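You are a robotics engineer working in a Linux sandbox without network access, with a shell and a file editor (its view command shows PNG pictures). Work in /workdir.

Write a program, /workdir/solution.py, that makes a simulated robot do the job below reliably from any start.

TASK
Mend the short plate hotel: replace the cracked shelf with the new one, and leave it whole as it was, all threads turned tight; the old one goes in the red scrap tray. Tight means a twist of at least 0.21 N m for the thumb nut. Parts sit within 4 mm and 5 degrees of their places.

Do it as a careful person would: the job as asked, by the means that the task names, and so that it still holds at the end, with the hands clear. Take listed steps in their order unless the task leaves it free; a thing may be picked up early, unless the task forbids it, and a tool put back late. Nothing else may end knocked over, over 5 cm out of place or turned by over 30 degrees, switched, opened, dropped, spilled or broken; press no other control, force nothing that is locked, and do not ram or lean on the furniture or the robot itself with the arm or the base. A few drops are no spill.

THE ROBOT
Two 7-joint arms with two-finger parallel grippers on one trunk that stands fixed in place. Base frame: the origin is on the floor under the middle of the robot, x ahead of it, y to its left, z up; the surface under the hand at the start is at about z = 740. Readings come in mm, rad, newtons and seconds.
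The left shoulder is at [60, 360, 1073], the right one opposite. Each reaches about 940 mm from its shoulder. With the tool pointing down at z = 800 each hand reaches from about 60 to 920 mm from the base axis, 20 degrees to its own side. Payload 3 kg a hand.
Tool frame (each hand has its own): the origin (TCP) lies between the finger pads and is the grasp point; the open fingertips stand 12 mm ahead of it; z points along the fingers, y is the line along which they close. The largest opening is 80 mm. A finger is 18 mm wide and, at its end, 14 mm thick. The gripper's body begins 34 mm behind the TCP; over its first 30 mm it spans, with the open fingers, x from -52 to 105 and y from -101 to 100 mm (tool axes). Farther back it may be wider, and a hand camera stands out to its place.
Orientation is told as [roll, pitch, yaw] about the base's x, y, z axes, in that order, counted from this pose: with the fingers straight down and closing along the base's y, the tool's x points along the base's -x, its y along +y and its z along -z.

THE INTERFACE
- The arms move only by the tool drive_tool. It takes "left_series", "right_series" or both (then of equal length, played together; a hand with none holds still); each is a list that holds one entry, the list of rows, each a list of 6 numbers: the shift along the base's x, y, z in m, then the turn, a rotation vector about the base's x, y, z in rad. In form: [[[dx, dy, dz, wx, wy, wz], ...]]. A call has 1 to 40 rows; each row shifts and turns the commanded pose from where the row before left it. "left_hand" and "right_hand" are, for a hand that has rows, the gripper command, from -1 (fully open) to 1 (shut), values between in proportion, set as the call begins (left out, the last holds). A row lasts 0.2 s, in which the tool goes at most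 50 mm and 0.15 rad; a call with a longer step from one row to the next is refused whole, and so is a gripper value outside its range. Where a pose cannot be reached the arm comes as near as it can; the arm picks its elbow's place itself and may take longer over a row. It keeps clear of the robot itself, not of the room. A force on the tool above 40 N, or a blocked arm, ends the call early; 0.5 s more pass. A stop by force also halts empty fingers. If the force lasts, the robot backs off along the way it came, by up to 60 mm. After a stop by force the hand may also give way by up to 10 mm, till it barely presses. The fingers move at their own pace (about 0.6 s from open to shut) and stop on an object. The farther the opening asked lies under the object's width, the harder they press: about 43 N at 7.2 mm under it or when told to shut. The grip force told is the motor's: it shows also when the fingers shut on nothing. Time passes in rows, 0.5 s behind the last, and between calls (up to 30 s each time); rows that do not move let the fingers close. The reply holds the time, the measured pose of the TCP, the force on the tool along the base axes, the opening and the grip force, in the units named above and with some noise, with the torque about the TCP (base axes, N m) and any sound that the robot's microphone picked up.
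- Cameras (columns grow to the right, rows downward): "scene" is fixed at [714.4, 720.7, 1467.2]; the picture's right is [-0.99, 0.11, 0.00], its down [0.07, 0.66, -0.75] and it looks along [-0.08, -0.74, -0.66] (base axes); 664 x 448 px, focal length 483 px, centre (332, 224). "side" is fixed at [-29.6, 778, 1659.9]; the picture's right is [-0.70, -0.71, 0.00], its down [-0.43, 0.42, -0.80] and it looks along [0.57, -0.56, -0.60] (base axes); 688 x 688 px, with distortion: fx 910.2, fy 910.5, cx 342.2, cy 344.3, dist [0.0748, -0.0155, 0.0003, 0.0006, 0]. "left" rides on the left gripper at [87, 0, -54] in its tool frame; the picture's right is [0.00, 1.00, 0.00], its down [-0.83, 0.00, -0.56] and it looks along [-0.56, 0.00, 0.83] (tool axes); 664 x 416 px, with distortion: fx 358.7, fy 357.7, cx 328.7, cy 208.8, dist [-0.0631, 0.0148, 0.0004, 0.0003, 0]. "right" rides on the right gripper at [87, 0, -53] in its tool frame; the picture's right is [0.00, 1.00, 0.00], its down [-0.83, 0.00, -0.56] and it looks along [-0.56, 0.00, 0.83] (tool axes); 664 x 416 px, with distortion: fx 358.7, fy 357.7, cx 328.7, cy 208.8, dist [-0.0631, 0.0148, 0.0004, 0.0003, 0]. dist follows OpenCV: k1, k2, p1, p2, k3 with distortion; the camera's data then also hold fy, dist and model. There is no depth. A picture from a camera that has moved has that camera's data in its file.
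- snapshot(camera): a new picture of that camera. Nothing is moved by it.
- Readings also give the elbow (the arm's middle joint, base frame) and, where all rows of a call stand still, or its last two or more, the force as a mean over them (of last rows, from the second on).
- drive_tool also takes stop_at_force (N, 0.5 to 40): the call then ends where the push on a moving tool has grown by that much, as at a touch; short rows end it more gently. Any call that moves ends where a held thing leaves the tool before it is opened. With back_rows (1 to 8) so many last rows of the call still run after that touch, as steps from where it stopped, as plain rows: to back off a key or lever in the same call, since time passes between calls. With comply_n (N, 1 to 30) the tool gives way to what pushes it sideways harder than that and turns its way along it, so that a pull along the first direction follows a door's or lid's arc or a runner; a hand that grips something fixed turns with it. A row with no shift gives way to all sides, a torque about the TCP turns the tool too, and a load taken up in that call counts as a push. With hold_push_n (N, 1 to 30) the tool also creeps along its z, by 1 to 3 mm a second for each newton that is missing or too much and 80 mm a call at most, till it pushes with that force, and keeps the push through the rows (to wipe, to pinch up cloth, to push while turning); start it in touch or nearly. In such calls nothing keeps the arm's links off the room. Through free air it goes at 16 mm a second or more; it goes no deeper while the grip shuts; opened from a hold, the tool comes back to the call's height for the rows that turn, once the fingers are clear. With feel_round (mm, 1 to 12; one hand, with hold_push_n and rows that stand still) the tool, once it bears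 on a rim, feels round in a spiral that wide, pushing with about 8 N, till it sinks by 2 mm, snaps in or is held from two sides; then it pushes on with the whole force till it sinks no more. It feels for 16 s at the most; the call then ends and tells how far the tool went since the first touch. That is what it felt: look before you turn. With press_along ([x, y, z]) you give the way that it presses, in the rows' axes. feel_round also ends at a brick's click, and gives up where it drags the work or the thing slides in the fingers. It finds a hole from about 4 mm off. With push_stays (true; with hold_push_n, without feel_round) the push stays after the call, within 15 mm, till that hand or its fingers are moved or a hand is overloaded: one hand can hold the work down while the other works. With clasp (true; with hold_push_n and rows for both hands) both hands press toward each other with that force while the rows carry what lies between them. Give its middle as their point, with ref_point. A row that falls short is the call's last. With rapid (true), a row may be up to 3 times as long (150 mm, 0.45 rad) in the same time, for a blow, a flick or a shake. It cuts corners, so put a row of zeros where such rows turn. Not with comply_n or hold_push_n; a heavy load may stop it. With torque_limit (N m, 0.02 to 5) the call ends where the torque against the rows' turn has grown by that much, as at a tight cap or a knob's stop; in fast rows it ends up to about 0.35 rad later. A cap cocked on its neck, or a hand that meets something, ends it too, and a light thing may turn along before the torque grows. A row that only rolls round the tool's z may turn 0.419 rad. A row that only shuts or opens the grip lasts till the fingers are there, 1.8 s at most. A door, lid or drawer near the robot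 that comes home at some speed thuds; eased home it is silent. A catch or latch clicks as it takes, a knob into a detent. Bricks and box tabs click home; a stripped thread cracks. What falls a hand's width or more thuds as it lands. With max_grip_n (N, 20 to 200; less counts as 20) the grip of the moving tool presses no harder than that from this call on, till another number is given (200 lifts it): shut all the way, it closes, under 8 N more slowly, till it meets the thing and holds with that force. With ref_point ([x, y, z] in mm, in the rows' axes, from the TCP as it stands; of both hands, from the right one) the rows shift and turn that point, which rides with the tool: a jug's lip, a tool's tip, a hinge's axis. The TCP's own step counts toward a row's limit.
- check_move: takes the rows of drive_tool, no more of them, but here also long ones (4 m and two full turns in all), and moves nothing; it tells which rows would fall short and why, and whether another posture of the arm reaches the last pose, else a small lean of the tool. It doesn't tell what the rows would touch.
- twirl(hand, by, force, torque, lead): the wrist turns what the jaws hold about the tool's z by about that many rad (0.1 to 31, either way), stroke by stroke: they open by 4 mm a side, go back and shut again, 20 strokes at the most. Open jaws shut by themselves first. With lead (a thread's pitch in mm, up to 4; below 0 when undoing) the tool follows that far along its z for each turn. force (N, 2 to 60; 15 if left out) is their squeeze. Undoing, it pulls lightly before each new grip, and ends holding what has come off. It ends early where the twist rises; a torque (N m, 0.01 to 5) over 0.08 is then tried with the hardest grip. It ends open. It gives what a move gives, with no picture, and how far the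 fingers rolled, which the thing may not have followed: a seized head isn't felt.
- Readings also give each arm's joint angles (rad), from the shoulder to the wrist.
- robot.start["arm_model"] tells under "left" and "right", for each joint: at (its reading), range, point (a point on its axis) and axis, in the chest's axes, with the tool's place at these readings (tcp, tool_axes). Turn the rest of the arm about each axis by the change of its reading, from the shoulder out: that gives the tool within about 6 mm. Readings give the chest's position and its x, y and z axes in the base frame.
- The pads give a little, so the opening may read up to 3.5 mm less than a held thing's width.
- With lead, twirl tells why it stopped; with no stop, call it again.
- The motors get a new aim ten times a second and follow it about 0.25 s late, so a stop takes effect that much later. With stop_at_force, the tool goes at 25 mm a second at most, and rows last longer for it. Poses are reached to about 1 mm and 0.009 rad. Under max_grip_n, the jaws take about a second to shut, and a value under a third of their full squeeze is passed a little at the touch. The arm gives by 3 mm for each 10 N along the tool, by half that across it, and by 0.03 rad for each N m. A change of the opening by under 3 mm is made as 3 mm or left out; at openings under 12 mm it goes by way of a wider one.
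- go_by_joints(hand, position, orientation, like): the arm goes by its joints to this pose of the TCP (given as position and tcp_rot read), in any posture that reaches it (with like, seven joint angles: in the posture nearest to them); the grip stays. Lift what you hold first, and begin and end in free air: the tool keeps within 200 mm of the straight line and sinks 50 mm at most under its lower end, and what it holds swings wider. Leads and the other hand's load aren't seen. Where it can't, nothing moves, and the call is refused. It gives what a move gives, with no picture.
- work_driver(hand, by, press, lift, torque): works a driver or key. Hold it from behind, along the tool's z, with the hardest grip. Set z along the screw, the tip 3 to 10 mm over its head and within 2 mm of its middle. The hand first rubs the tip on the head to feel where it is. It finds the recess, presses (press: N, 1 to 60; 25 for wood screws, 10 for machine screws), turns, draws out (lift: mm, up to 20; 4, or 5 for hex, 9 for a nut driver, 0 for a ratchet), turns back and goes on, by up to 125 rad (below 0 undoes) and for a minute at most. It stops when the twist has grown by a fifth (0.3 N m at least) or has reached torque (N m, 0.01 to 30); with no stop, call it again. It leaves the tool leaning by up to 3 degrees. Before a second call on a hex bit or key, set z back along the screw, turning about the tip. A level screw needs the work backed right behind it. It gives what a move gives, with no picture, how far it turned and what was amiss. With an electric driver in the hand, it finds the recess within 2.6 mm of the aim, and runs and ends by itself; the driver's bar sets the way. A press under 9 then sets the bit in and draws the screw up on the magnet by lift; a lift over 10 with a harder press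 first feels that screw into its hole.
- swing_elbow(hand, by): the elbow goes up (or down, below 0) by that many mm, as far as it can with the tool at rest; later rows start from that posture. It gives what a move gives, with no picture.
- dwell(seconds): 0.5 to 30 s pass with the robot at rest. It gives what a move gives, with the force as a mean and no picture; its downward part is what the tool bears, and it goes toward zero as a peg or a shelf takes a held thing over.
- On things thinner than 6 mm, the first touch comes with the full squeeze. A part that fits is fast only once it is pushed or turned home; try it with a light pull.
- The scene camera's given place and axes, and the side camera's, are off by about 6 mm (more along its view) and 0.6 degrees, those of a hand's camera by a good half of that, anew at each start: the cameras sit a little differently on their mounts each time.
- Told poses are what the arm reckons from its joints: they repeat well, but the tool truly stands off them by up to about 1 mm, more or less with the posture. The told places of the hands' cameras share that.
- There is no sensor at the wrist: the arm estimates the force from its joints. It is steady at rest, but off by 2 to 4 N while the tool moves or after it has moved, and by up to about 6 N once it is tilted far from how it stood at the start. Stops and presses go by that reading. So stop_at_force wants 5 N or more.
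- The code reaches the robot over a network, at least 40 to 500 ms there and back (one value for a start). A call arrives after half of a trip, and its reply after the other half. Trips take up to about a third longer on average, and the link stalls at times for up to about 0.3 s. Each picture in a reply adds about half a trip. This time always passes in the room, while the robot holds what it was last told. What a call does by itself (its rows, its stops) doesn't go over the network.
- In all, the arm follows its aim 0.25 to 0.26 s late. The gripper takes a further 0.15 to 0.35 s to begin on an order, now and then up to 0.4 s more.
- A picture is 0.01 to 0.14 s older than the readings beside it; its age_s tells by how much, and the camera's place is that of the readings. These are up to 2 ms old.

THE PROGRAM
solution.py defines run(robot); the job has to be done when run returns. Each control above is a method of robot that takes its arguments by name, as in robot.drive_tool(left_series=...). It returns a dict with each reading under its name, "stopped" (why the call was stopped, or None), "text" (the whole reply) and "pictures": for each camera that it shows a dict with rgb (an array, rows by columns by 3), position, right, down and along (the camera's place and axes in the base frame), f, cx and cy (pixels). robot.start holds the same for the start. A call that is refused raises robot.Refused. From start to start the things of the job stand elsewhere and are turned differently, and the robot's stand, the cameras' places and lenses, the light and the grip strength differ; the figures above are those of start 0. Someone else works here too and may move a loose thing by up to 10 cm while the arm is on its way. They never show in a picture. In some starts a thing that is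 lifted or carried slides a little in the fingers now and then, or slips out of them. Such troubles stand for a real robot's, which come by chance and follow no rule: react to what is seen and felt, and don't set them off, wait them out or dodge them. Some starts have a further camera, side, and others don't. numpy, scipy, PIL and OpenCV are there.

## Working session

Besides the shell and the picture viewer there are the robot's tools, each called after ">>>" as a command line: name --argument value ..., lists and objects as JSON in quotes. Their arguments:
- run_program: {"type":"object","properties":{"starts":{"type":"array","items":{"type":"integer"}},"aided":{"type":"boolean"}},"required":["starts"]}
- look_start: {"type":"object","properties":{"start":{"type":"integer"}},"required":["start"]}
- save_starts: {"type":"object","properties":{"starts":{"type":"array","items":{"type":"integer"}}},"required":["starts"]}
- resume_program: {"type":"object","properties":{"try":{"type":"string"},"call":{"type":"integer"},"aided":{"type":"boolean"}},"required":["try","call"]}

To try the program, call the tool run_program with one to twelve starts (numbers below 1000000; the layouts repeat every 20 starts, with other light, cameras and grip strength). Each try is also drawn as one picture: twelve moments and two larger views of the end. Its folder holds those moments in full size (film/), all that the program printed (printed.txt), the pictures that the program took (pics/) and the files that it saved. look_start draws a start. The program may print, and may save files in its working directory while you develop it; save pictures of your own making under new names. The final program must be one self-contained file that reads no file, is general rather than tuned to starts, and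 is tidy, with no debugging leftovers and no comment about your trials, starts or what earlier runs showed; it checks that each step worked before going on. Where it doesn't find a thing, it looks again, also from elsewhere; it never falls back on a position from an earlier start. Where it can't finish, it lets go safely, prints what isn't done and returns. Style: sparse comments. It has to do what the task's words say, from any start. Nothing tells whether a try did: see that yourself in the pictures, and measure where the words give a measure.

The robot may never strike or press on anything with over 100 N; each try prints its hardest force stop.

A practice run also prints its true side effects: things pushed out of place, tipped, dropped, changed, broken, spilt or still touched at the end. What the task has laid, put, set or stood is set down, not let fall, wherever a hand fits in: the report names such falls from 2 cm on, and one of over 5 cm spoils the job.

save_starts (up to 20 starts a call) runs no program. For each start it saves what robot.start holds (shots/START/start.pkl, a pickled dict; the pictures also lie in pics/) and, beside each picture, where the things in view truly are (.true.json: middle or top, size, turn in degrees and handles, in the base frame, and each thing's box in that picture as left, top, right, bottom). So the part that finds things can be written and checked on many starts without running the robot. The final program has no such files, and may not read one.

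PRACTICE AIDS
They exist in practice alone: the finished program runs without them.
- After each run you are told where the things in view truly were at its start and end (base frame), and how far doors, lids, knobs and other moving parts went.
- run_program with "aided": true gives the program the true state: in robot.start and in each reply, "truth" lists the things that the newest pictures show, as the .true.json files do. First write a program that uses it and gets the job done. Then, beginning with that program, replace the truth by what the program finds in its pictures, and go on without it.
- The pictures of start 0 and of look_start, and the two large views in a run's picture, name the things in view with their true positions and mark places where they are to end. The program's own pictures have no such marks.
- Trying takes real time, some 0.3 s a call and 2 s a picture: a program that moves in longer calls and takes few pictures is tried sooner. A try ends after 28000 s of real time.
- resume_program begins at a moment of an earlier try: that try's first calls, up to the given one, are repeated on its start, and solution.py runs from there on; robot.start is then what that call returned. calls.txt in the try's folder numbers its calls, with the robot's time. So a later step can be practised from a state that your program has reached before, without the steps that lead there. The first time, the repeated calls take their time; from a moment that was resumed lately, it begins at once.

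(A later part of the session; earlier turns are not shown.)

```bash
cd /workdir; sed -n 481,990p job.py
```

```text
            yield self.left.look()
            for point in ((700, -150), (520, -150), (700, -350)):
                yield self.right.survey(point)

        for view in views():
            pose, share = find_hotel(view)
            if share > 0.42:
                return pose
        raise Trouble("the hotel is not to be seen")

    def set_hotel(self, pose):
        self.hotel = levelled(pose, TOP_SHELF_Z)
        for arm in (self.left, self.right):
            arm.wall_y, arm.far_x = pose[1, 3] + WALL_ALONG, pose[0, 3] - LEAFLET_OUT
        for part, z in ((self.nut, NUT_SEAT_Z), (self.top, TOP_SHELF_Z), (self.cracked, MIDDLE_SHELF_Z)):
            part.pose = at_height(self.hotel, z)

    def find_hotel(self):
        """Finds the hotel, and from three close views of it how the right hand's camera truly sits."""
        arm = self.right
        self.set_hotel(self.search_hotel())
        self.make_way(arm)
        rough, share = find_hotel(arm.survey(self.hotel[:3, 3] + (60, 0, 0)))
        if share < 0.42 or abs(rough[2, 3] - TOP_SHELF_Z) > 20:
            raise Trouble("the hotel is not where it seemed to be")
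        sightings = []
        for tool in (hand_pose((0, 0, 100), ALONG[0]), hand_pose((0, 0, 100), -0.1),
                     hand_pose((-35, 0, 85), math.pi, FULL_LEAN)):
            arm.glide(levelled(rough, TOP_SHELF_Z) @ tool)
            view = arm.look()
            pose, share = fit(view, hotel_shape, rough, np.array([7, 7, 6, 0.015, 0.015, 0.02]), 6000)
            if share < 0.42:
                raise Trouble("the top shelf doesn't show clearly")
            sightings.append((view.told, inverse(view.pose) @ pose))
        mount, pose, misfit = calibrate(sightings)
        if misfit > 6 or abs(pose[2, 3] - TOP_SHELF_Z) > 6:
            raise Trouble("the views of the hotel don't agree")
        arm.mount = mount
        self.set_hotel(pose)
        self.find_tray()

    def find_tray(self):
        self.make_way(self.right)
        for along, out in ((-200, -20), (-200, 90), (-120, 0), (-280, 0)):
            tray = find_tray(self.right.survey(self.place(along, out, 0)[:3, 3]))
            if tray is not None:
                turned = abs(wrap(heading_of(tray) - heading_of(self.hotel))) > math.pi / 2
                self.tray = tray @ flat((0, 0, 0), math.pi * turned)
                return
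        raise Trouble("the scrap tray is not to be seen")

    def sight(self, arm, part, guess):
        """The part's pose in a close view, None if it isn't there. A level guess gives the height."""
        view, level = arm.look(), tilt_of(guess) < 0.01
        for spread, tries in ((NEAR, 2500), (NEAR * (3, 3, 1, 1, 1, 3), 12000)):
            pose, share = part.match(view, guess, spread * np.r_[1, 1, np.full(3, 1 if level else 2.5), 1], tries)
            if share > 0.5 and not level:
                return pose
            if share > 0.5 and abs(pose[2, 3] - guess[2, 3]) < 12 and tilt_of(pose) < 0.09:
                return levelled(pose, guess[2, 3])
        return None

    def resting(self, pose):
        """The pose, laid exactly on the table, the tray's floor or the hotel's base if it is that near."""
        low, high = BASE_PLATE
        in_tray = (np.abs(apply(inverse(self.tray), pose[:3, 3])[:2]) < np.divide(TRAY_SIZE, 2)).all()
        on_base = (low[:2] < self.by_hotel(pose)).all() and (self.by_hotel(pose) < high[:2]).all()
        floor = TABLE_Z + TRAY_FLOOR * in_tray + high[2] * on_base
        return levelled(pose, floor) if tilt_of(pose) < 0.05 and pose[2, 3] < floor + 11 else pose

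    def may_hold_nut(self, pose):
        """The leaflet shows nuts too, and there are teal things at the far end of the table."""
        along, out = self.by_hotel(pose)
        return along < 470 and (out > LEAFLET_OUT or abs(pose[2, 3] - TABLE_Z) < 6)

    def last_seen(self, part):
        """The middle of where the part was; for the new shelf at first, the table beyond the forks."""
        if part.pose is None:
            return self.place(330, 20, TABLE_Z)
        return part.middle(part.pose)

    def candidates(self, view, part):
        """Poses off the post that may be the part's, the nearest first. Like shelves are told apart by place."""
        near = self.last_seen(part)
        if part is self.nut:
            return sorted(map(frame, teal_spots(view, TABLE_Z + 12)), key=lambda pose: distance(pose, near))
        rival = {self.top: self.new, self.new: self.top}.get(part)
        levels = [TABLE_Z] + [MIDDLE_SHELF_Z - 10] * int(abs(self.by_hotel(near)[1]) < 2 * FORK_Y)
        found = []
        for pose in itertools.chain(*(find_shelves(view, near[:3, 3], z) for z in levels)):
            middle = part.middle(pose)
            stacked = np.linalg.norm(self.by_hotel(pose)) < 14
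            taken = rival and not self.on_post(rival) and distance(middle, self.last_seen(rival)) < distance(middle, near) / 2
            if is_yellowed(view, pose) == (part is self.cracked) and not stacked and not taken:
                found.append((distance(middle, near), self.resting(pose)))
        return [pose for _, pose in sorted(found, key=itemgetter(0))]

    def find_on_post(self, part):
        """A shelf that was let go on the post may be seated, or stuck higher up."""
        self.make_way(self.right)
        self.right.travel(self.place(0, 0, CRUISE_Z + 20) @ hand_pose((0, 0, 0), ALONG[0]), opening=80)
        seat = TOP_SHELF_Z if part is self.top else MIDDLE_SHELF_Z
        view = self.right.look()
        found = [part.match(view, at_height(self.hotel, z), NEAR) for z in np.arange(seat, STUD_TOP_Z, 9)]
        pose, share = max(found, key=itemgetter(1))
        if share < 0.5 or np.linalg.norm(self.by_hotel(pose)) > 8 or pose[2, 3] < seat - 8:
            return False
        part.pose = levelled(pose, seat if pose[2, 3] < seat + 5 else pose[2, 3])
        return True

    def find_near(self, part, hint):
        arm = self.left if self.by_hotel(hint)[0] > 180 else self.right
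        self.make_way(arm)
        if part is not self.nut:
            poses = self.candidates(arm.survey(hint[:3, 3]), part)
            part.pose = poses[0] if poses else part.pose
            return bool(poses)
        views = [arm.survey(hint[:3, 3] + offset, CRUISE_Z) for offset in ((0, -45, 0), (90, 45, 0))]
        for lie, pose in find_nuts(*views):
            if self.may_hold_nut(pose):
                part.lie = lie
                part.pose = self.resting(pose if lie == ON_SIDE else flat(pose[:3, 3], heading_of(self.hotel)))
                return True
        return False

    def find(self, part):
        """Looks where the part was, then ever farther off, above all where the other cameras see its like."""
        near = self.last_seen(part)

        def hints():
            yield near
            likes = [part.middle(pose) for view in self.fixed_views() for pose in self.candidates(view, part)[:2]]
            grid = [self.place(along, out, TABLE_Z) for along in (0, -230, 230, 420) for out in (200, 0)]
            ranked = [(distance(pose, near) * weight, pose) for poses, weight in ((likes, 0.6), (grid, 1)) for pose in poses
                      if np.abs(self.by_hotel(pose) - (30, 50)).max() < 470]
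            yield from (pose for _, pose in sorted(ranked, key=itemgetter(0)))

        by_post = part in self.shelves and part.pose is not None and np.linalg.norm(self.by_hotel(part.pose)) < 40
        if not (by_post and self.find_on_post(part) or any(self.find_near(part, hint) for hint in hints())):
            raise Trouble(f"the {part.name} is not to be seen")
        if distance(self.last_seen(part), near) > 15:
            part.failed.clear()

    def measure_load(self, arm):
        """Looks how the part sits in the fingers, where it may have slid."""
        part = arm.load
        if not part.shows_in_hand:
            return part.pose
        view, tool = arm.look(), shifted(arm.pose, part.bias)
        pose, share = part.match(view, tool @ part.held, IN_HAND)
        if share < 0.5:
            slides = [frame((0, 0, down), rot([0, turn, 0])) for down in (0, 6, 12) for turn in np.arange(-0.5, 0.55, 0.1)]
            slid = max((part.match(view, tool @ slide @ part.held, IN_HAND, 800) for slide in slides), key=itemgetter(1))
            pose, share = slid if slid[1] > max(share + 0.1, 0.5) else (pose, share)
        if share < 0.35:
            raise Trouble(f"the {part.name} doesn't show in the fingers")
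        part.held = inverse(tool) @ pose
        part.pose = arm.pose @ part.held
        return part.pose

    # ------------------------------------------------------------ planning

    def aim(self, part, grip, goal):
        """The round nut may be put down at any heading: the hand takes the one it has room for."""
        yaw = HOOKING_YAW if grip.lean < 0 else NUT_GRIP.yaw if grip.lean == 0 and part.lie == UPRIGHT else TIPPING_YAW
        return goal @ flat((0, 0, 0), yaw - grip.yaw) if part is self.nut else goal

    def best_grip(self, part, goal):
        """The arm and grip that leave the wrist and the hand room at both ends; None if there is none."""
        boxes, best = self.obstacles(part), (math.inf, None)
        for grip in sorted(nut_grips(part.lie) if part is self.nut else SHELF_GRIPS, key=lambda grip: grip.cost):
            if grip.cost > best[0]:
                break
            ends = [part.pose @ grip.tool, self.aim(part, grip, goal) @ grip.tool]
            points = sweep(ends, (grip.opening, grip.width + 10))
            gap = clearance(points, boxes)
            if gap < 2.5 or points[:, 2].min() < TABLE_Z + 0.3:
                continue
            beyond = max(LEAFLET_OUT - apply(inverse(self.hotel), points)[:, 1].min(), 0)
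            for arm in (self.right, self.left):
                wrist = min(min(1.9 - angle, angle + 3.3) for angle in map(arm.wrist_angle, ends))
                cost = (grip.cost + 3 * max(1 - gap / 10, 0) + 2 * max(1 - wrist / 0.4, 0) + beyond / 60 +
                        2 * part.failed.count((arm, grip.yaw, grip.lean)) + 8 * (arm is self.left and part.lie != UPRIGHT))
                if (wrist > 0 and cost < best[0] and all(self.serves(arm, tool) for tool in ends)
                        and arm.can_follow(ends)):
                    best = cost, (arm, grip)
        return best[1]

    def best_drag(self):
        """The arm, and the tool's first and last pose, to draw the nut into the open; None if there are none."""
        nut, boxes, best = self.nut, self.obstacles(self.nut), (-math.inf, None)
        top = nut.pose[:3, 3] + UP * (2 * NUT_R if nut.lie == ON_SIDE else NUT_H)
        for yaw, lean, arm in itertools.product(ALL_ROUND, (0, -0.3, -0.55, -0.68), (self.right, self.left)):
            back = -rot(UP * yaw)[:, 0]
            ends = [hand_pose(top + UP * 15 + back * way, yaw, lean) for way in (6, 56)]
            gap = clearance(sweep(ends, (0, 0)), boxes)
            room = [clearance([top + back * way - UP * 4], boxes) - NUT_R for way in (15, 30, 50)]
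            merit = min(gap, 10) + room[-1] / 4 + 3 * lean - 3 * (arm is self.left)
            if (gap > 2 and min(room) > -2 and merit > best[0] and all(self.serves(arm, tool) for tool in ends)
                    and arm.can_follow(ends)):
                best = merit, (arm, *ends)
        return best[1]

    def routes(self, start, goal, z):
        """Ways from above the start to above the goal, by a lane in front of the hotel at that height."""
        first, last = (levelled(pose, max(z, OVER_POST_Z if pose[2, 3] > CARRY_Z - 15 else pose[2, 3] + 20))
                       for pose in (start, goal))
        (a0, o0), (a1, o1) = self.by_hotel(first), self.by_hotel(last)
        yield [first, at_height(last, first[2, 3]), last]
        for lane, d0, d1 in itertools.product((o0, o1, 120, 150, 185, 220), (0, -70, 70), (0, -70, 45)):
            enter, leave = self.place(a0 + d0, lane, z)[:3, 3], self.place(a1 + d1, lane, z)[:3, 3]
            enter, turned, leave = frame(enter, first[:3, :3]), frame(enter, last[:3, :3]), frame(leave, last[:3, :3])
            way = [at_height(enter, first[2, 3]), enter, turned, leave, at_height(leave, last[2, 3])]
            yield [first, *way, last]
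            if abs(wrap(heading_of(first) - heading_of(last))) > 0.2:
                yield [first, *way[:2], *way[3:], last]

    def route(self, arm, start, goal):
        """The clear way for the load that is short, low and mostly over bare table."""
        part = arm.load
        boxes, tool, load = self.obstacles(part), inverse(part.held), skin(part.bulk, 14)
        body = np.vstack([hand_skin(part.grip.width), apply(part.held, load)])
        shadow = load[load[:, 2] == 0]

        def cost(route):
            total = 0.0
            for p, q in zip(route, route[1:]):
                middle = levelled(between(p, q, step=math.inf, turn=math.inf)[0], TABLE_Z + 4)
                middle[:2, 3] = (p + q)[:2, 3] / 2
                over = clearance(apply(middle, shadow), boxes) < 10
                total += distance(p, q) * (1 + over + ((p + q)[2, 3] / 2 - TABLE_Z) / 60)
            return total

        heights = (TABLE_Z + 20, CARRY_Z) if part is self.nut else (CARRY_Z,)
        for route in sorted((route for z in heights for route in self.routes(start, goal, z)), key=cost):
            poses = arm.way([pose @ tool for pose in route], 20.0)
            ends = [clearance(apply(pose, body), boxes) - 1.5 for pose in (poses[0], poses[-1])]
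            if all(self.serves(arm, pose) and clearance(apply(pose, body), boxes) >
                   max(min(14, ends[0] + distance(pose, poses[0]) / 20, ends[1] + distance(pose, poses[-1]) / 20), 2)
                   for pose in poses[len(poses) // 2:] + poses[:len(poses) // 2]):
                return route
        return [levelled(start, OVER_POST_Z), levelled(goal, OVER_POST_Z)]

    # ------------------------------------------------------------ handling

    def take(self, arm, part, grip):
        """Grips the part where a close look shows it. Returns its pose as seen in the fingers."""
        self.make_way(arm)
        part.failed.append((arm, grip.yaw, grip.lean))
        arm.travel(part.pose @ grip.standoff, opening=grip.opening)
        if part.lie == UPRIGHT:
            guess, seen = part.pose, self.sight(arm, part, part.pose)
            part.pose = guess if seen is None else seen
            if seen is None or distance(seen, guess) > 15:
                raise Trouble(f"the {part.name} is not where it was")
        pose = part.pose
        arm.move(pose @ grip.standoff)
        if arm.move(pose @ grip.tool, stop_at_force=10) and distance(arm.pose, pose @ grip.tool) > 4:
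            arm.move(pose @ grip.standoff)
            raise Trouble(f"the fingers met something on their way to the {part.name}")
        arm.settle(pose @ grip.tool, 1.2)
        arm.grip(0)
        if abs(arm.width - grip.width) > 3.5:
            arm.release(grip.opening)
            arm.move(pose @ grip.standoff)
            raise Trouble(f"the fingers didn't close on the {part.name}")
        arm.load, part.grip, part.held, part.bias = part, grip, inverse(arm.pose) @ pose, np.zeros(3)
        seen, share = part.match(arm.look(), pose, IN_HAND)
        part.shows_in_hand = part.lie == UPRIGHT and grip.yaw != 0 and share > 0.5
        if part.shows_in_hand:
            part.bias, part.pose = UP * (seen - pose)[2, 3], at_height(seen, pose[2, 3])
            part.held = inverse(arm.pose) @ part.pose
        part.failed.clear()
        return part.pose

    def carry(self, arm, goal):
        """Lifts the load and brings it above the goal."""
        part = arm.load
        route = self.route(arm, part.pose, goal)
        lift = route[0][2, 3] - part.pose[2, 3]
        if lift > 1 and arm.shift(UP * (lift if part.pose[2, 3] > CARRY_Z else min(lift, 20)), stop_at_force=20):
            raise Trouble(f"the {part.name} is stuck")
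        for pose in route:
            tool = pose @ inverse(part.held)
            if np.abs(difference(arm.pose, tool) / ([3] * 3 + [0.05] * 3)).max() > 1:
                arm.glide(tool, step=20.0 if part is self.nut else 30.0)

    def bring(self, arm, goal, opening=None):
        """Carries the load to the goal and lowers it till it is borne."""
        part = arm.load
        goal = self.aim(part, part.grip, goal)
        self.carry(arm, goal)
        if part.lie != UPRIGHT:
            return self.tip_nut(arm)
        self.measure_load(arm)
        arm.move(at_height(goal, min(part.pose[2, 3], goal[2, 3] + 35)) @ inverse(part.held), step=30.0)
        for _ in range(3):
            arm.shift(UP * (goal[2, 3] - 10 - part.pose[2, 3]), step=3.0, stop_at_force=6)
            if self.measure_load(arm)[2, 3] < goal[2, 3] + 5:
                return self.leave(arm, goal, opening)
        raise Trouble(f"the {part.name} rests on something")

    def leave(self, arm, goal, opening=None):
        """Opens, backs off and looks where the part lies."""
        part = arm.load
        arm.release(opening or part.grip.opening)
        arm.shift(goal[:3, :3] @ (part.grip.standoff - part.grip.tool)[:3, 3], step=15.0)
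        pose = self.sight(arm, part, goal)
        if pose is None or distance(pose, goal) > 12:
            raise Trouble(f"the {part.name} doesn't lie where it was put")
        part.pose = pose

    def tip_nut(self, arm):
        """Sets the fallen nut down on its edge, so that it settles a quarter turn nearer to upright."""
        grip = self.nut.grip
        if arm is self.right and tips_over(self.nut.lie, grip.yaw, grip.lean):
            position, yaw = arm.pose[:3, 3], heading_of(self.hotel) + TIPPING_YAW
            for turns in ((yaw_of(arm.pose), 0), (yaw, 0), (yaw, FULL_LEAN)):
                arm.glide(hand_pose(position, *turns))
        arm.move(at_height(arm.pose, TABLE_Z + 10), step=2.0, stop_at_force=5)
        arm.shift(UP * 1.5)
        arm.release(grip.width + 8)
        arm.grip(grip.width + 25)
        arm.shift(-40 * arm.pose[:3, 2], step=10.0)
        self.find(self.nut)

    def drag_nut(self):
        """Draws the nut out of a tight place, with the shut fingertips pressed on its top."""
        choice = self.best_drag()
        if choice:
            arm, first, last = choice
            self.make_way(arm)
            arm.travel(shifted(first, UP * 110), opening=0)
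            arm.move(shifted(first, UP * -8), step=4.0, stop_at_force=6)
            arm.drive(rows_along(between(first, last, step=4.0)), may_stop=True, hold_push_n=6, press_along=[0, 0, -1])
            arm.rise()
            self.find(self.nut)

    def transfer(self, part, goal, opening=None):
        choice = self.best_grip(part, goal)
        if choice is None:
            raise Trouble(f"no hand can get at the {part.name}")
        self.take(choice[0], part, choice[1])
        self.bring(choice[0], goal, opening)

    def fetch(self, part):
        """Takes the part to the open ground before the hotel, where both hands have room."""
        spot, ground = part.spot, self.choose_spot(part, like=self.new)
        if part is self.nut and self.best_grip(part, ground) is None:
            self.drag_nut()
        self.transfer(part, ground)
        part.spot = spot

    def relocate(self, part, goal, opening=None):
        if self.best_grip(part, goal) is None:
            self.fetch(part)
        self.transfer(part, goal, opening)

    def park(self, part):
        """Sees to it that the part lies level, right way up and where the right hand gets at it."""
        for _ in range(5):
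            if part.lie != UPRIGHT:
                self.fetch(part)
        if part.lie != UPRIGHT:
            raise Trouble(f"the {part.name} won't stand upright")
        if not self.is_parked(part):
            self.relocate(part, self.choose_spot(part))

    def unstack(self, part, grip):
        spot = self.choose_spot(part)
        self.seats[grip] = self.take(self.right, part, grip)
        self.bring(self.right, spot)

    # ------------------------------------------------------------ steps

    def over_stud(self, nut_z):
        return at_height(self.hotel, nut_z) @ NUT_GRIP.tool

    def remove_nut(self):
        arm, nut = self.right, self.nut
        if not self.on_post(nut):
            return self.park(nut)
        spot, tool = self.choose_spot(nut), self.over_stud(max(nut.pose[2, 3], NUT_SEAT_Z) - 1)
        arm.travel(shifted(tool, UP * 45), opening=NUT_GRIP.opening)
        if arm.move(tool, stop_at_force=10) and distance(arm.pose, tool) > 4:
            raise Trouble("the fingers met something on their way to the thumb nut")
        arm.settle(tool)
        for _ in range(4):
            arm.twirl(-31, force=25)
            if abs(arm.width - NUT_GRIP.width) < 3:
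                break
        else:
            raise Trouble("the thumb nut doesn't come off")
        arm.grip(0)
        arm.load, nut.grip, nut.held, nut.shows_in_hand = nut, NUT_GRIP, inverse(shifted(NUT_GRIP.tool, UP * 2)), True
        if arm.move(at_height(arm.pose, OVER_POST_Z + 17), stop_at_force=12):
            arm.release(NUT_GRIP.opening)
            raise Trouble("the thumb nut is still on its thread")
        arm.glide(self.over_stud(OVER_POST_Z + 2))
        self.bring(arm, spot)

    def remove_top(self):
        if self.on_post(self.top):
            self.unstack(self.top, LENGTHWISE)
        self.park(self.top)

    def scrap(self):
        if self.on_post(self.cracked):
            self.unstack(self.cracked, LEANING)
        if not is_yellowed(self.right.look(), self.cracked.pose):
            self.find(self.cracked)
        self.find_tray()
        self.relocate(self.cracked, self.tray @ frame((8, 0, 0) - SHELF_MIDDLE), opening=46)

    def check_scrap(self):
        self.find_tray()
        self.find(self.cracked)
        if not self.is_scrapped():
            self.scrap()

    def fit_shelf(self, part, grip, z):
        arm = self.right
        if part.pose is None:
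            self.find(part)
        if not self.on_post(part):
            self.park(part)
        elif part.pose[2, 3] == z:
            return
        self.take(arm, part, grip)
        seat = levelled(self.seats.get(grip, self.hotel), z)
        self.carry(arm, seat)
        for height in (OVER_POST_Z, STUD_TOP_Z + 4):
            if tilt_of(self.measure_load(arm)) > 0.1:
                raise Trouble(f"the {part.name} hangs askew in the fingers")
            arm.settle(at_height(seat, height) @ inverse(part.held))
        for _ in range(4):
            arm.shift(UP * (z - 5 - part.pose[2, 3]), step=4.0, stop_at_force=10)
            if part.pose[2, 3] < z + 3 or self.measure_load(arm)[2, 3] < z + 3:
                return self.leave(arm, seat)
            arm.drive([STILL] * 3, may_stop=True, hold_push_n=10, feel_round=4, press_along=[0, 0, -1])
        raise Trouble(f"the {part.name} doesn't slide down the post")

    def refit_nut(self):
        nut = self.nut
        if not self.on_post(nut):
            self.park(nut)
        if not self.on_post(nut) or nut.pose[2, 3] > NUT_START_Z + 3.5:
            self.start_nut()
        self.tighten()

    def start_nut(self):
        arm, nut = self.right, self.nut
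        nut.pose = flat(nut.pose[:3, 3], heading_of(self.hotel))
        self.take(arm, nut, NUT_GRIP)
        start = at_height(self.hotel, NUT_START_Z)
        self.carry(arm, start)
        if tilt_of(self.measure_load(arm)) > 0.1:
            raise Trouble("the thumb nut sits askew in the fingers")
        arm.settle(self.over_stud(OVER_POST_Z - 4))
        arm.shift(UP * -24, step=1.5, stop_at_force=5)
        arm.drive([STILL] * 3, may_stop=True, hold_push_n=6, feel_round=6)
        if self.measure_load(arm)[2, 3] > NUT_START_Z + 3:
            raise Trouble("the thumb nut doesn't find its stud")
        arm.release(48)
        nut.pose = start

    def held_twist(self):
        """Turns the nut on a little with a firm grip; the twist that it then withstands shows as the fingers open."""
        arm = self.right
        if arm.wrist_angle(arm.pose) > 1.0 or arm.angles[6] > 1.0:
            arm.glide(at_height(self.over_stud(0), arm.pose[2, 3]) @ flat((0, 0, 0), -0.6))
        arm.grip(0)
        arm.move(arm.pose @ flat((0, 0, 0), 0.45), may_stop=True)
        arm.drive([STILL] * 2, may_stop=True)
        loaded = arm.read("moment")[2]
        arm.grip(48)
        return loaded - arm.read("moment")[2]

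    def tighten(self):
        arm, length = self.right, THREAD_LENGTH / PITCH * math.tau
        turned = length * np.clip((NUT_START_Z - self.nut.pose[2, 3]) / THREAD_LENGTH, 0, 0.8)
        arm.travel(self.over_stud(NUT_START_Z - 1), opening=48)
        twist = 0.0
        for _ in range(16):
            z = NUT_SEAT_Z + max(1 - turned / length, 0) * THREAD_LENGTH
            arm.settle(frame(self.over_stud(z - 1)[:3, 3], arm.pose[:3, :3]), 1.0)
            stopped = True
            if twist < 0.08:
                stopped, rolled = arm.twirl(float(np.clip(length + 2 - turned, 3, 31)), force=20, torque=0.3)
                turned += rolled
            if stopped or turned > length:
                twist = self.held_twist()
            if twist > TIGHT or turned > 2 * length:
                break
        arm.move(at_height(arm.pose, NUT_SEAT_Z + 60), opening=NUT_GRIP.opening)
        if twist <= TIGHT:
            raise Trouble("the thumb nut doesn't get tight")
        arm.glide(self.over_stud(NUT_SEAT_Z + 45))
        self.nut.pose = at_height(self.hotel, NUT_SEAT_Z)
        if self.sight(arm, self.nut, self.nut.pose) is None:
            raise Trouble("the thumb nut is not on its seat")
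        print(f"The thumb nut withstands {twist:.2f} N m.")


def run(robot):
    Job(robot).run()
```

```bash
cd /workdir; cat dev.py dev0.py exp4.py; echo ------; cat exp5.py | head -50
```

```text
# ---- development logging (not part of the final program)
np.set_printoptions(precision=1, suppress=True, linewidth=200)
def _p(pose):
    if pose is None: return 'None'
    return f"{pose[:3,3]} h{math.degrees(heading_of(pose)):.1f} t{math.degrees(tilt_of(pose)):.1f}"
_T = {}; _J = []
_call = Arm.call
def _logged(self, control, **a):
    try:
        return _call(self, control, **a)
    finally:
        r = self.reply
        ex = [l.replace('(right hand)','').replace('the force on the tool','F')[:70] for l in r['text'].split('\n') if not l.startswith(('left', 'right', 'chest', 'time_s', 'taken', 'strokes', 'stops so far'))]
        if control != 'snapshot':
            _J.append(dict(side=self.side, control=control, a=a, q=self.read('joint angles'), pose=self.pose.tolist(), elbow=self.read('elbow'), t=r['time_s']))
            print(f"    {self.side[0]} {r['time_s']:.0f} {control[:5]} {self.pose[:3,3]} y{yaw_of(self.pose):.2f} F{self.read('wrist_force')} M{self.read('moment')[2]:.2f} w{self.width} q{self.read('joint angles')[0]:.1f},{self.read('joint angles')[2]:.1f},{self.read('joint angles')[6]:.2f} e{self.read('elbow')[1]:.0f}",
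                  ' '.join(f'{k[-5:]}={v if isinstance(v, list) else round(v, 2)}' for k, v in a.items() if 'series' not in k and k != 'hand'), ex or '')
        elif ex: print('    snap', ex)
Arm.call = _logged
def _trace(cls, name, show=None):
    f = getattr(cls, name)
    def g(self, *a, **k):
        if not show: print('>', name, *[getattr(x, 'name', getattr(x, 'side', '')) for x in a])
        r = f(self, *a, **k)
        try:
            if show and show(self, r, *a) is not None: print('  =', name, show(self, r, *a))
        except Exception as e: print('  logger', e)
        return r
    setattr(cls, name, g)
for _n in 'find_hotel find take carry leave relocate unstack remove_nut remove_top scrap fit_shelf start_nut tighten let_go tip_nut park check_scrap'.split(): _trace(Job, _n)
_trace(Part, 'match', lambda s, r, v, g, *a: None if len(a) == 2 and a[1] == 800 else f"{s.name} {_p(r[0])} share {r[1]:.2f} moved {difference(g, r[0])[:3]}")
_trace(Job, 'choose_spot', lambda s, r, p, *a: f"{p.name} {(inverse(s.hotel) @ r)[:2,3]} hotel {_p(s.hotel)} mount {s.right.mount[:3,3]}")
_trace(Job, 'find_tray', lambda s, r: _p(s.tray))
_trace(Job, 'candidates', lambda s, r, *a: [_p(x) for x in r])
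_trace(Job, 'best_grip', lambda s, r, *a: r and f"{r[0].side} {r[1].tool[:3,3]} yaw {r[1].yaw:.2f} lean {r[1].lean} open {r[1].opening}")
_trace(Job, 'route', lambda s, r, *a: ' '.join(f'{s.by_hotel(x)[0]:.0f},{s.by_hotel(x)[1]:.0f},{x[2,3]-740:.0f},{math.degrees(heading_of(x)):.0f}' for x in r))
_trace(Job, 'held_twist', lambda s, r: f'{r:.2f}')
_trace(Job, 'find_near', lambda s, r, p, h: f'{r} lie {p.lie} {_p(p.pose)}')

class _Robot:
    def __init__(self, robot): self._r = robot
    def __getattr__(self, n): return getattr(self._r, n)
    def snapshot(self, **a):
        r = self._r.snapshot(**a)
        for t in r.get('truth', []):
            if 'centre' in t and t['name'] != 'leaflet':
                key = (t['name'], tuple(np.round(np.array(t['centre']) / 2)), t['tilt'] // 2)
                if key not in _T: _T[key] = 1; print('      T', t['name'], t['centre'], t['yaw'], t['tilt'])
        return r
_print = print
_lines = []
def print(*a):
    line = ' '.join(map(str, a)); _lines.append(line)
    if not line.startswith((" ", ">")) and "dropped" not in line: _print(line[:200])
def run(robot):
    try:
        Job(_Robot(robot)).run()
    except Exception:
        import traceback
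        _lines.append(traceback.format_exc()); _print('CRASH', traceback.format_exc()[-300:])
    finally:
        import json; json.dump(_J, open('joints.json', 'w'))
        open('log.txt', 'w').write('\n'.join(_lines) + '\n')
_trace(Job, 'measure_load', lambda s, r, arm: f"slid {difference(inverse(arm.load.grip.tool), arm.load.held) * [1,1,1,57.3,57.3,57.3]}")
_trace(Job, 'drag_nut')
_trace(Job, 'best_drag', lambda s, r: r and f"{r[0].side} {r[1][:3,3]} yaw {yaw_of(r[1]):.2f} tilt {math.pi-tilt_of(r[1]):.2f}")
def logged(f):
    def run(robot):
        try: f(_Robot(robot))
        except Exception:
            import traceback; _lines.append(traceback.format_exc()[-400:])
        finally:
            import json; json.dump(_J, open('joints.json', 'w')); open('log.txt', 'w').write('\n'.join(_lines) + '\n')
    return run

@logged
def run(robot):
    J = Job(robot); arm = J.right; nut = J.nut
    rng = np.random.default_rng(int(abs(robot.start['left_position'][0]) * 10) + 0)
    J.persist('hotel', None, J.find_hotel)
    if not J.persist('nut', nut, J.remove_nut): return
    for n in range(4):
        t = rng.uniform(0.3, 0.6) if n < 2 else rng.uniform(0.15, 1.3)
        where = J.place(-70*min(t,1), 112*min(t,1), 740 + 186 - max(t-1,0)*150)
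        try:
            nut.pose = flat(nut.pose[:3, 3], heading_of(J.hotel))
            J.take(arm, nut, NUT_GRIP)
            arm.move(at_height(arm.pose, 945)); arm.glide(at_height(where, 926) @ NUT_GRIP.tool)
            arm.move(where @ NUT_GRIP.tool @ frame((0,0,0), rot([0, (n>=2)*rng.uniform(-.5,.5), 0])))
            print('DROP', n, J.by_hotel(where), round(where[2,3]-740))
            arm.load = None
            arm.drive([[0,0,-0.002,0,0,0]]*2, opening=46)
        except Trouble as e: print('natural', e)
        first = [True]
        def step():
            if first[0]: first[0] = False; raise Trouble('dropped')
            print('FOUND', nut.lie, J.by_hotel(nut.pose), round(nut.pose[2,3]-740))
            J.remove_nut()
        if not J.persist('recover', nut, step, 4): print('FAILED'); break
    J.let_go()
------

@logged
def run(robot):
    import pickle
    L = Arm(robot, "left"); out = []
    for pos, yaw, lean in (((700, 420, 1130), -0.1, 0), ((700, 420, 1130), 1.47, 0), ((700, 420, 1130), -1.67, 0)):
        L.glide(hand_pose(pos, yaw, lean), opening=40)
        out.append((L.pose, robot.snapshot(camera='scene')['pictures']['scene']))
    pickle.dump(out, open('hand.pkl', 'wb'))
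```

```bash
cd /workdir; cat vis.py job.py dev.py dev0.py exp4.py > solution.py; python3 -c "import solution"
```

```text
(no output)
```

>>> run_program --starts '[0,2,3,4]' --aided true

```text
start 0: the program ran to its end; ended at 544 s after 179 calls; force stops 0; side effects: none; picture: runs/031_start0/film.png
truly, at the start (base frame, mm): shelf middle [675.0, -21.0, 777.0], turned -90.0 degrees; shelf middle [675.0, -21.0, 812.0], turned -90.0 degrees; new shelf middle [735.0, 245.0, 757.0], turned 100.0 degrees; shelf middle [675.0, -21.0, 882.0], turned -90.0 degrees; thumb nut middle [675.0, -105.0, 910.0], turned -90.0 degrees; cracked shelf middle [675.0, -21.0, 847.0], turned -90.0 degrees; scrap top [695.0, -310.0, 744.0], turned -90.0 degrees; blue well insert middle [640.0, 420.0, 753.0], turned -90.0 degrees; green well insert middle [715.0, 420.0, 753.0], turned -90.0 degrees
truly, at the end (base frame, mm): shelf middle [675.0, -21.0, 777.0], turned -90.0 degrees; shelf middle [675.0, -21.0, 811.0], turned -90.0 degrees; new shelf middle [735.0, 245.0, 757.0], turned 100.0 degrees; shelf middle [675.0, -21.0, 881.0], turned -90.0 degrees; thumb nut middle [607.0, -147.0, 749.0], turned -84.0 degrees; cracked shelf middle [675.0, -21.0, 846.0], turned -90.0 degrees; scrap top [695.0, -310.0, 744.0], turned -90.0 degrees; red scrap tray middle [695.0, -310.0, 755.0], turned -90.0 degrees; leaflet middle [926.0, -141.0, 873.0], turned -81.0 degrees
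DROP 0 [-23.3  37.2] 186
FOUND 0 [-21.5  38.6] 10
Trying to recover: the thumb nut is not where it was.
FOUND 0 [-15.3  66.8] 0
Trying to recover: the thumb nut is not where it was.
FOUND 0 [-15.5  67. ] 0
DROP 1 [-40.9  65.4] 186
FOUND 0 [-42.2  67.2] 0
Trying to recover: the left arm fell short.
FOUND 0 [-42.1  67.6] 0
Trying to recover: the left arm fell short.
FOUND 0 [-42.1  67.4] 0
Trying to recover: the left arm fell short.
FAILED

start 2: the program ran to its end; ended at 523 s after 206 calls; force stops 0; side effects: none; picture: runs/031_start2/film.png
truly, at the start (base frame, mm): shelf middle [625.0, -21.0, 777.0], turned -90.0 degrees; shelf middle [625.0, -21.0, 812.0], turned -90.0 degrees; new shelf middle [613.0, 220.0, 757.0], turned 82.0 degrees; shelf middle [625.0, -21.0, 882.0], turned -90.0 degrees; thumb nut middle [625.0, -105.0, 910.0], turned -90.0 degrees; cracked shelf middle [625.0, -21.0, 847.0], turned -90.0 degrees; scrap top [645.0, -310.0, 744.0], turned -90.0 degrees; red scrap tray middle [645.0, -310.0, 755.0], turned -90.0 degrees
truly, at the end (base frame, mm): shelf middle [625.0, -21.0, 777.0], turned -90.0 degrees; shelf middle [625.0, -21.0, 812.0], turned -90.0 degrees; new shelf middle [613.0, 220.0, 757.0], turned 82.0 degrees; shelf middle [625.0, -21.0, 882.0], turned -90.0 degrees; thumb nut middle [563.0, -137.0, 754.0], turned 123.0 degrees; cracked shelf middle [625.0, -21.0, 847.0], turned -90.0 degrees; scrap top [645.0, -310.0, 744.0], turned -90.0 degrees; red scrap tray middle [645.0, -310.0, 755.0], turned -90.0 degrees; leaflet middle [885.0, 4.0, 873.0], turned -82.0 degrees
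DROP 0 [-32.3  51.7] 186
FOUND 2 [-51.9 174.2] 0
DROP 1 [-26.2  42. ] 186
FOUND 0 [-26.3  43.2] 10
Trying to recover: the thumb nut is not where it was.
FOUND 0 [-33.8  63.3] 0
Trying to recover: the thumb nut is not where it was.
FOUND 0 [-33.6  63.7] 0
Trying to recover: the thumb nut is not where it was.
FAILED

start 3: the program ran to its end; ended at 579 s after 210 calls; force stops 0; side effects: none; picture: runs/031_start3/film.png
truly, at the start (base frame, mm): shelf middle [575.0, -121.0, 777.0], turned -90.0 degrees; shelf middle [575.0, -121.0, 812.0], turned -90.0 degrees; new shelf middle [530.0, 154.0, 757.0], turned 100.0 degrees; shelf middle [575.0, -121.0, 882.0], turned -90.0 degrees; thumb nut middle [575.0, -205.0, 910.0], turned -90.0 degrees; cracked shelf middle [575.0, -121.0, 847.0], turned -90.0 degrees; scrap top [595.0, -410.0, 744.0], turned -90.0 degrees; red scrap tray middle [595.0, -410.0, 755.0], turned -90.0 degrees
truly, at the end (base frame, mm): shelf middle [575.0, -121.0, 777.0], turned -90.0 degrees; shelf middle [575.0, -121.0, 811.0], turned -90.0 degrees; new shelf middle [530.0, 154.0, 757.0], turned 100.0 degrees; shelf middle [575.0, -121.0, 881.0], turned -90.0 degrees; thumb nut middle [539.0, -231.0, 759.0], turned 33.0 degrees; cracked shelf middle [575.0, -121.0, 846.0], turned -90.0 degrees; scrap top [595.0, -410.0, 744.0], turned -90.0 degrees; red scrap tray middle [595.0, -410.0, 755.0], turned -90.0 degrees; blue well insert middle [540.0, 320.0, 753.0], turned -90.0 degrees; green well insert middle [540.0, 392.0, 753.0], turned -90.0 degrees; green well insert middle [615.0, 320.0, 753.0], turned -90.0 degrees; blue well insert middle [615.0, 392.0, 753.0], turned -90.0 degrees; yellow well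 insert middle [615.0, 465.0, 753.0], turned -90.0 degrees; leaflet middle [897.0, -99.0, 873.0], turned -92.0 degrees; deep lid middle [725.0, 395.0, 764.0], turned -88.0 degrees
DROP 0 [-30.9  49.5] 186
FOUND 2 [-30.  111.8] 0
DROP 1 [-23.9  38.2] 186
FOUND 0 [-23.6  38.8] 10
Trying to recover: no hand can get at the thumb nut.
FOUND 0 [-23.9  38.5] 10
Trying to recover: no hand can get at the thumb nut.
FOUND 0 [-23.9  37.5] 10
Trying to recover: no hand can get at the thumb nut.
FAILED

start 4: the program ran to its end; ended at 554 s after 210 calls; force stops 0; side effects: none; picture: runs/031_start4/film.png
truly, at the start (base frame, mm): shelf middle [575.0, -21.0, 777.0], turned -90.0 degrees; shelf middle [575.0, -21.0, 812.0], turned -90.0 degrees; new shelf middle [483.0, 268.0, 757.0], turned -144.0 degrees; shelf middle [575.0, -21.0, 882.0], turned -90.0 degrees; thumb nut middle [575.0, -105.0, 910.0], turned -90.0 degrees; cracked shelf middle [575.0, -21.0, 847.0], turned -90.0 degrees; scrap top [595.0, -310.0, 744.0], turned -90.0 degrees; red scrap tray middle [595.0, -310.0, 755.0], turned -90.0 degrees; blue well insert middle [540.0, 420.0, 753.0], turned -90.0 degrees; green well insert middle [615.0, 420.0, 753.0], turned -90.0 degrees
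truly, at the end (base frame, mm): shelf middle [575.0, -21.0, 777.0], turned -90.0 degrees; shelf middle [575.0, -21.0, 811.0], turned -90.0 degrees; new shelf middle [483.0, 268.0, 757.0], turned -144.0 degrees; shelf middle [575.0, -21.0, 881.0], turned -90.0 degrees; thumb nut middle [512.0, -132.0, 754.0], turned -54.0 degrees; cracked shelf middle [575.0, -21.0, 846.0], turned -90.0 degrees; scrap top [595.0, -310.0, 744.0], turned -90.0 degrees; red scrap tray middle [595.0, -310.0, 755.0], turned -90.0 degrees; leaflet middle [911.0, -25.0, 873.0], turned -94.0 degrees
DROP 0 [-30.6  48.9] 186
FOUND 2 [-71.2 167.1] 0
DROP 1 [-26.6  42.6] 186
FOUND 0 [-27.1  45.8] 10
Trying to recover: the thumb nut is not where it was.
FOUND 0 [-28.5  65.4] 0
Trying to recover: the thumb nut is not where it was.
FOUND 0 [-28.4  65.5] 0
Trying to recover: the thumb nut is not where it was.
FAILED
```

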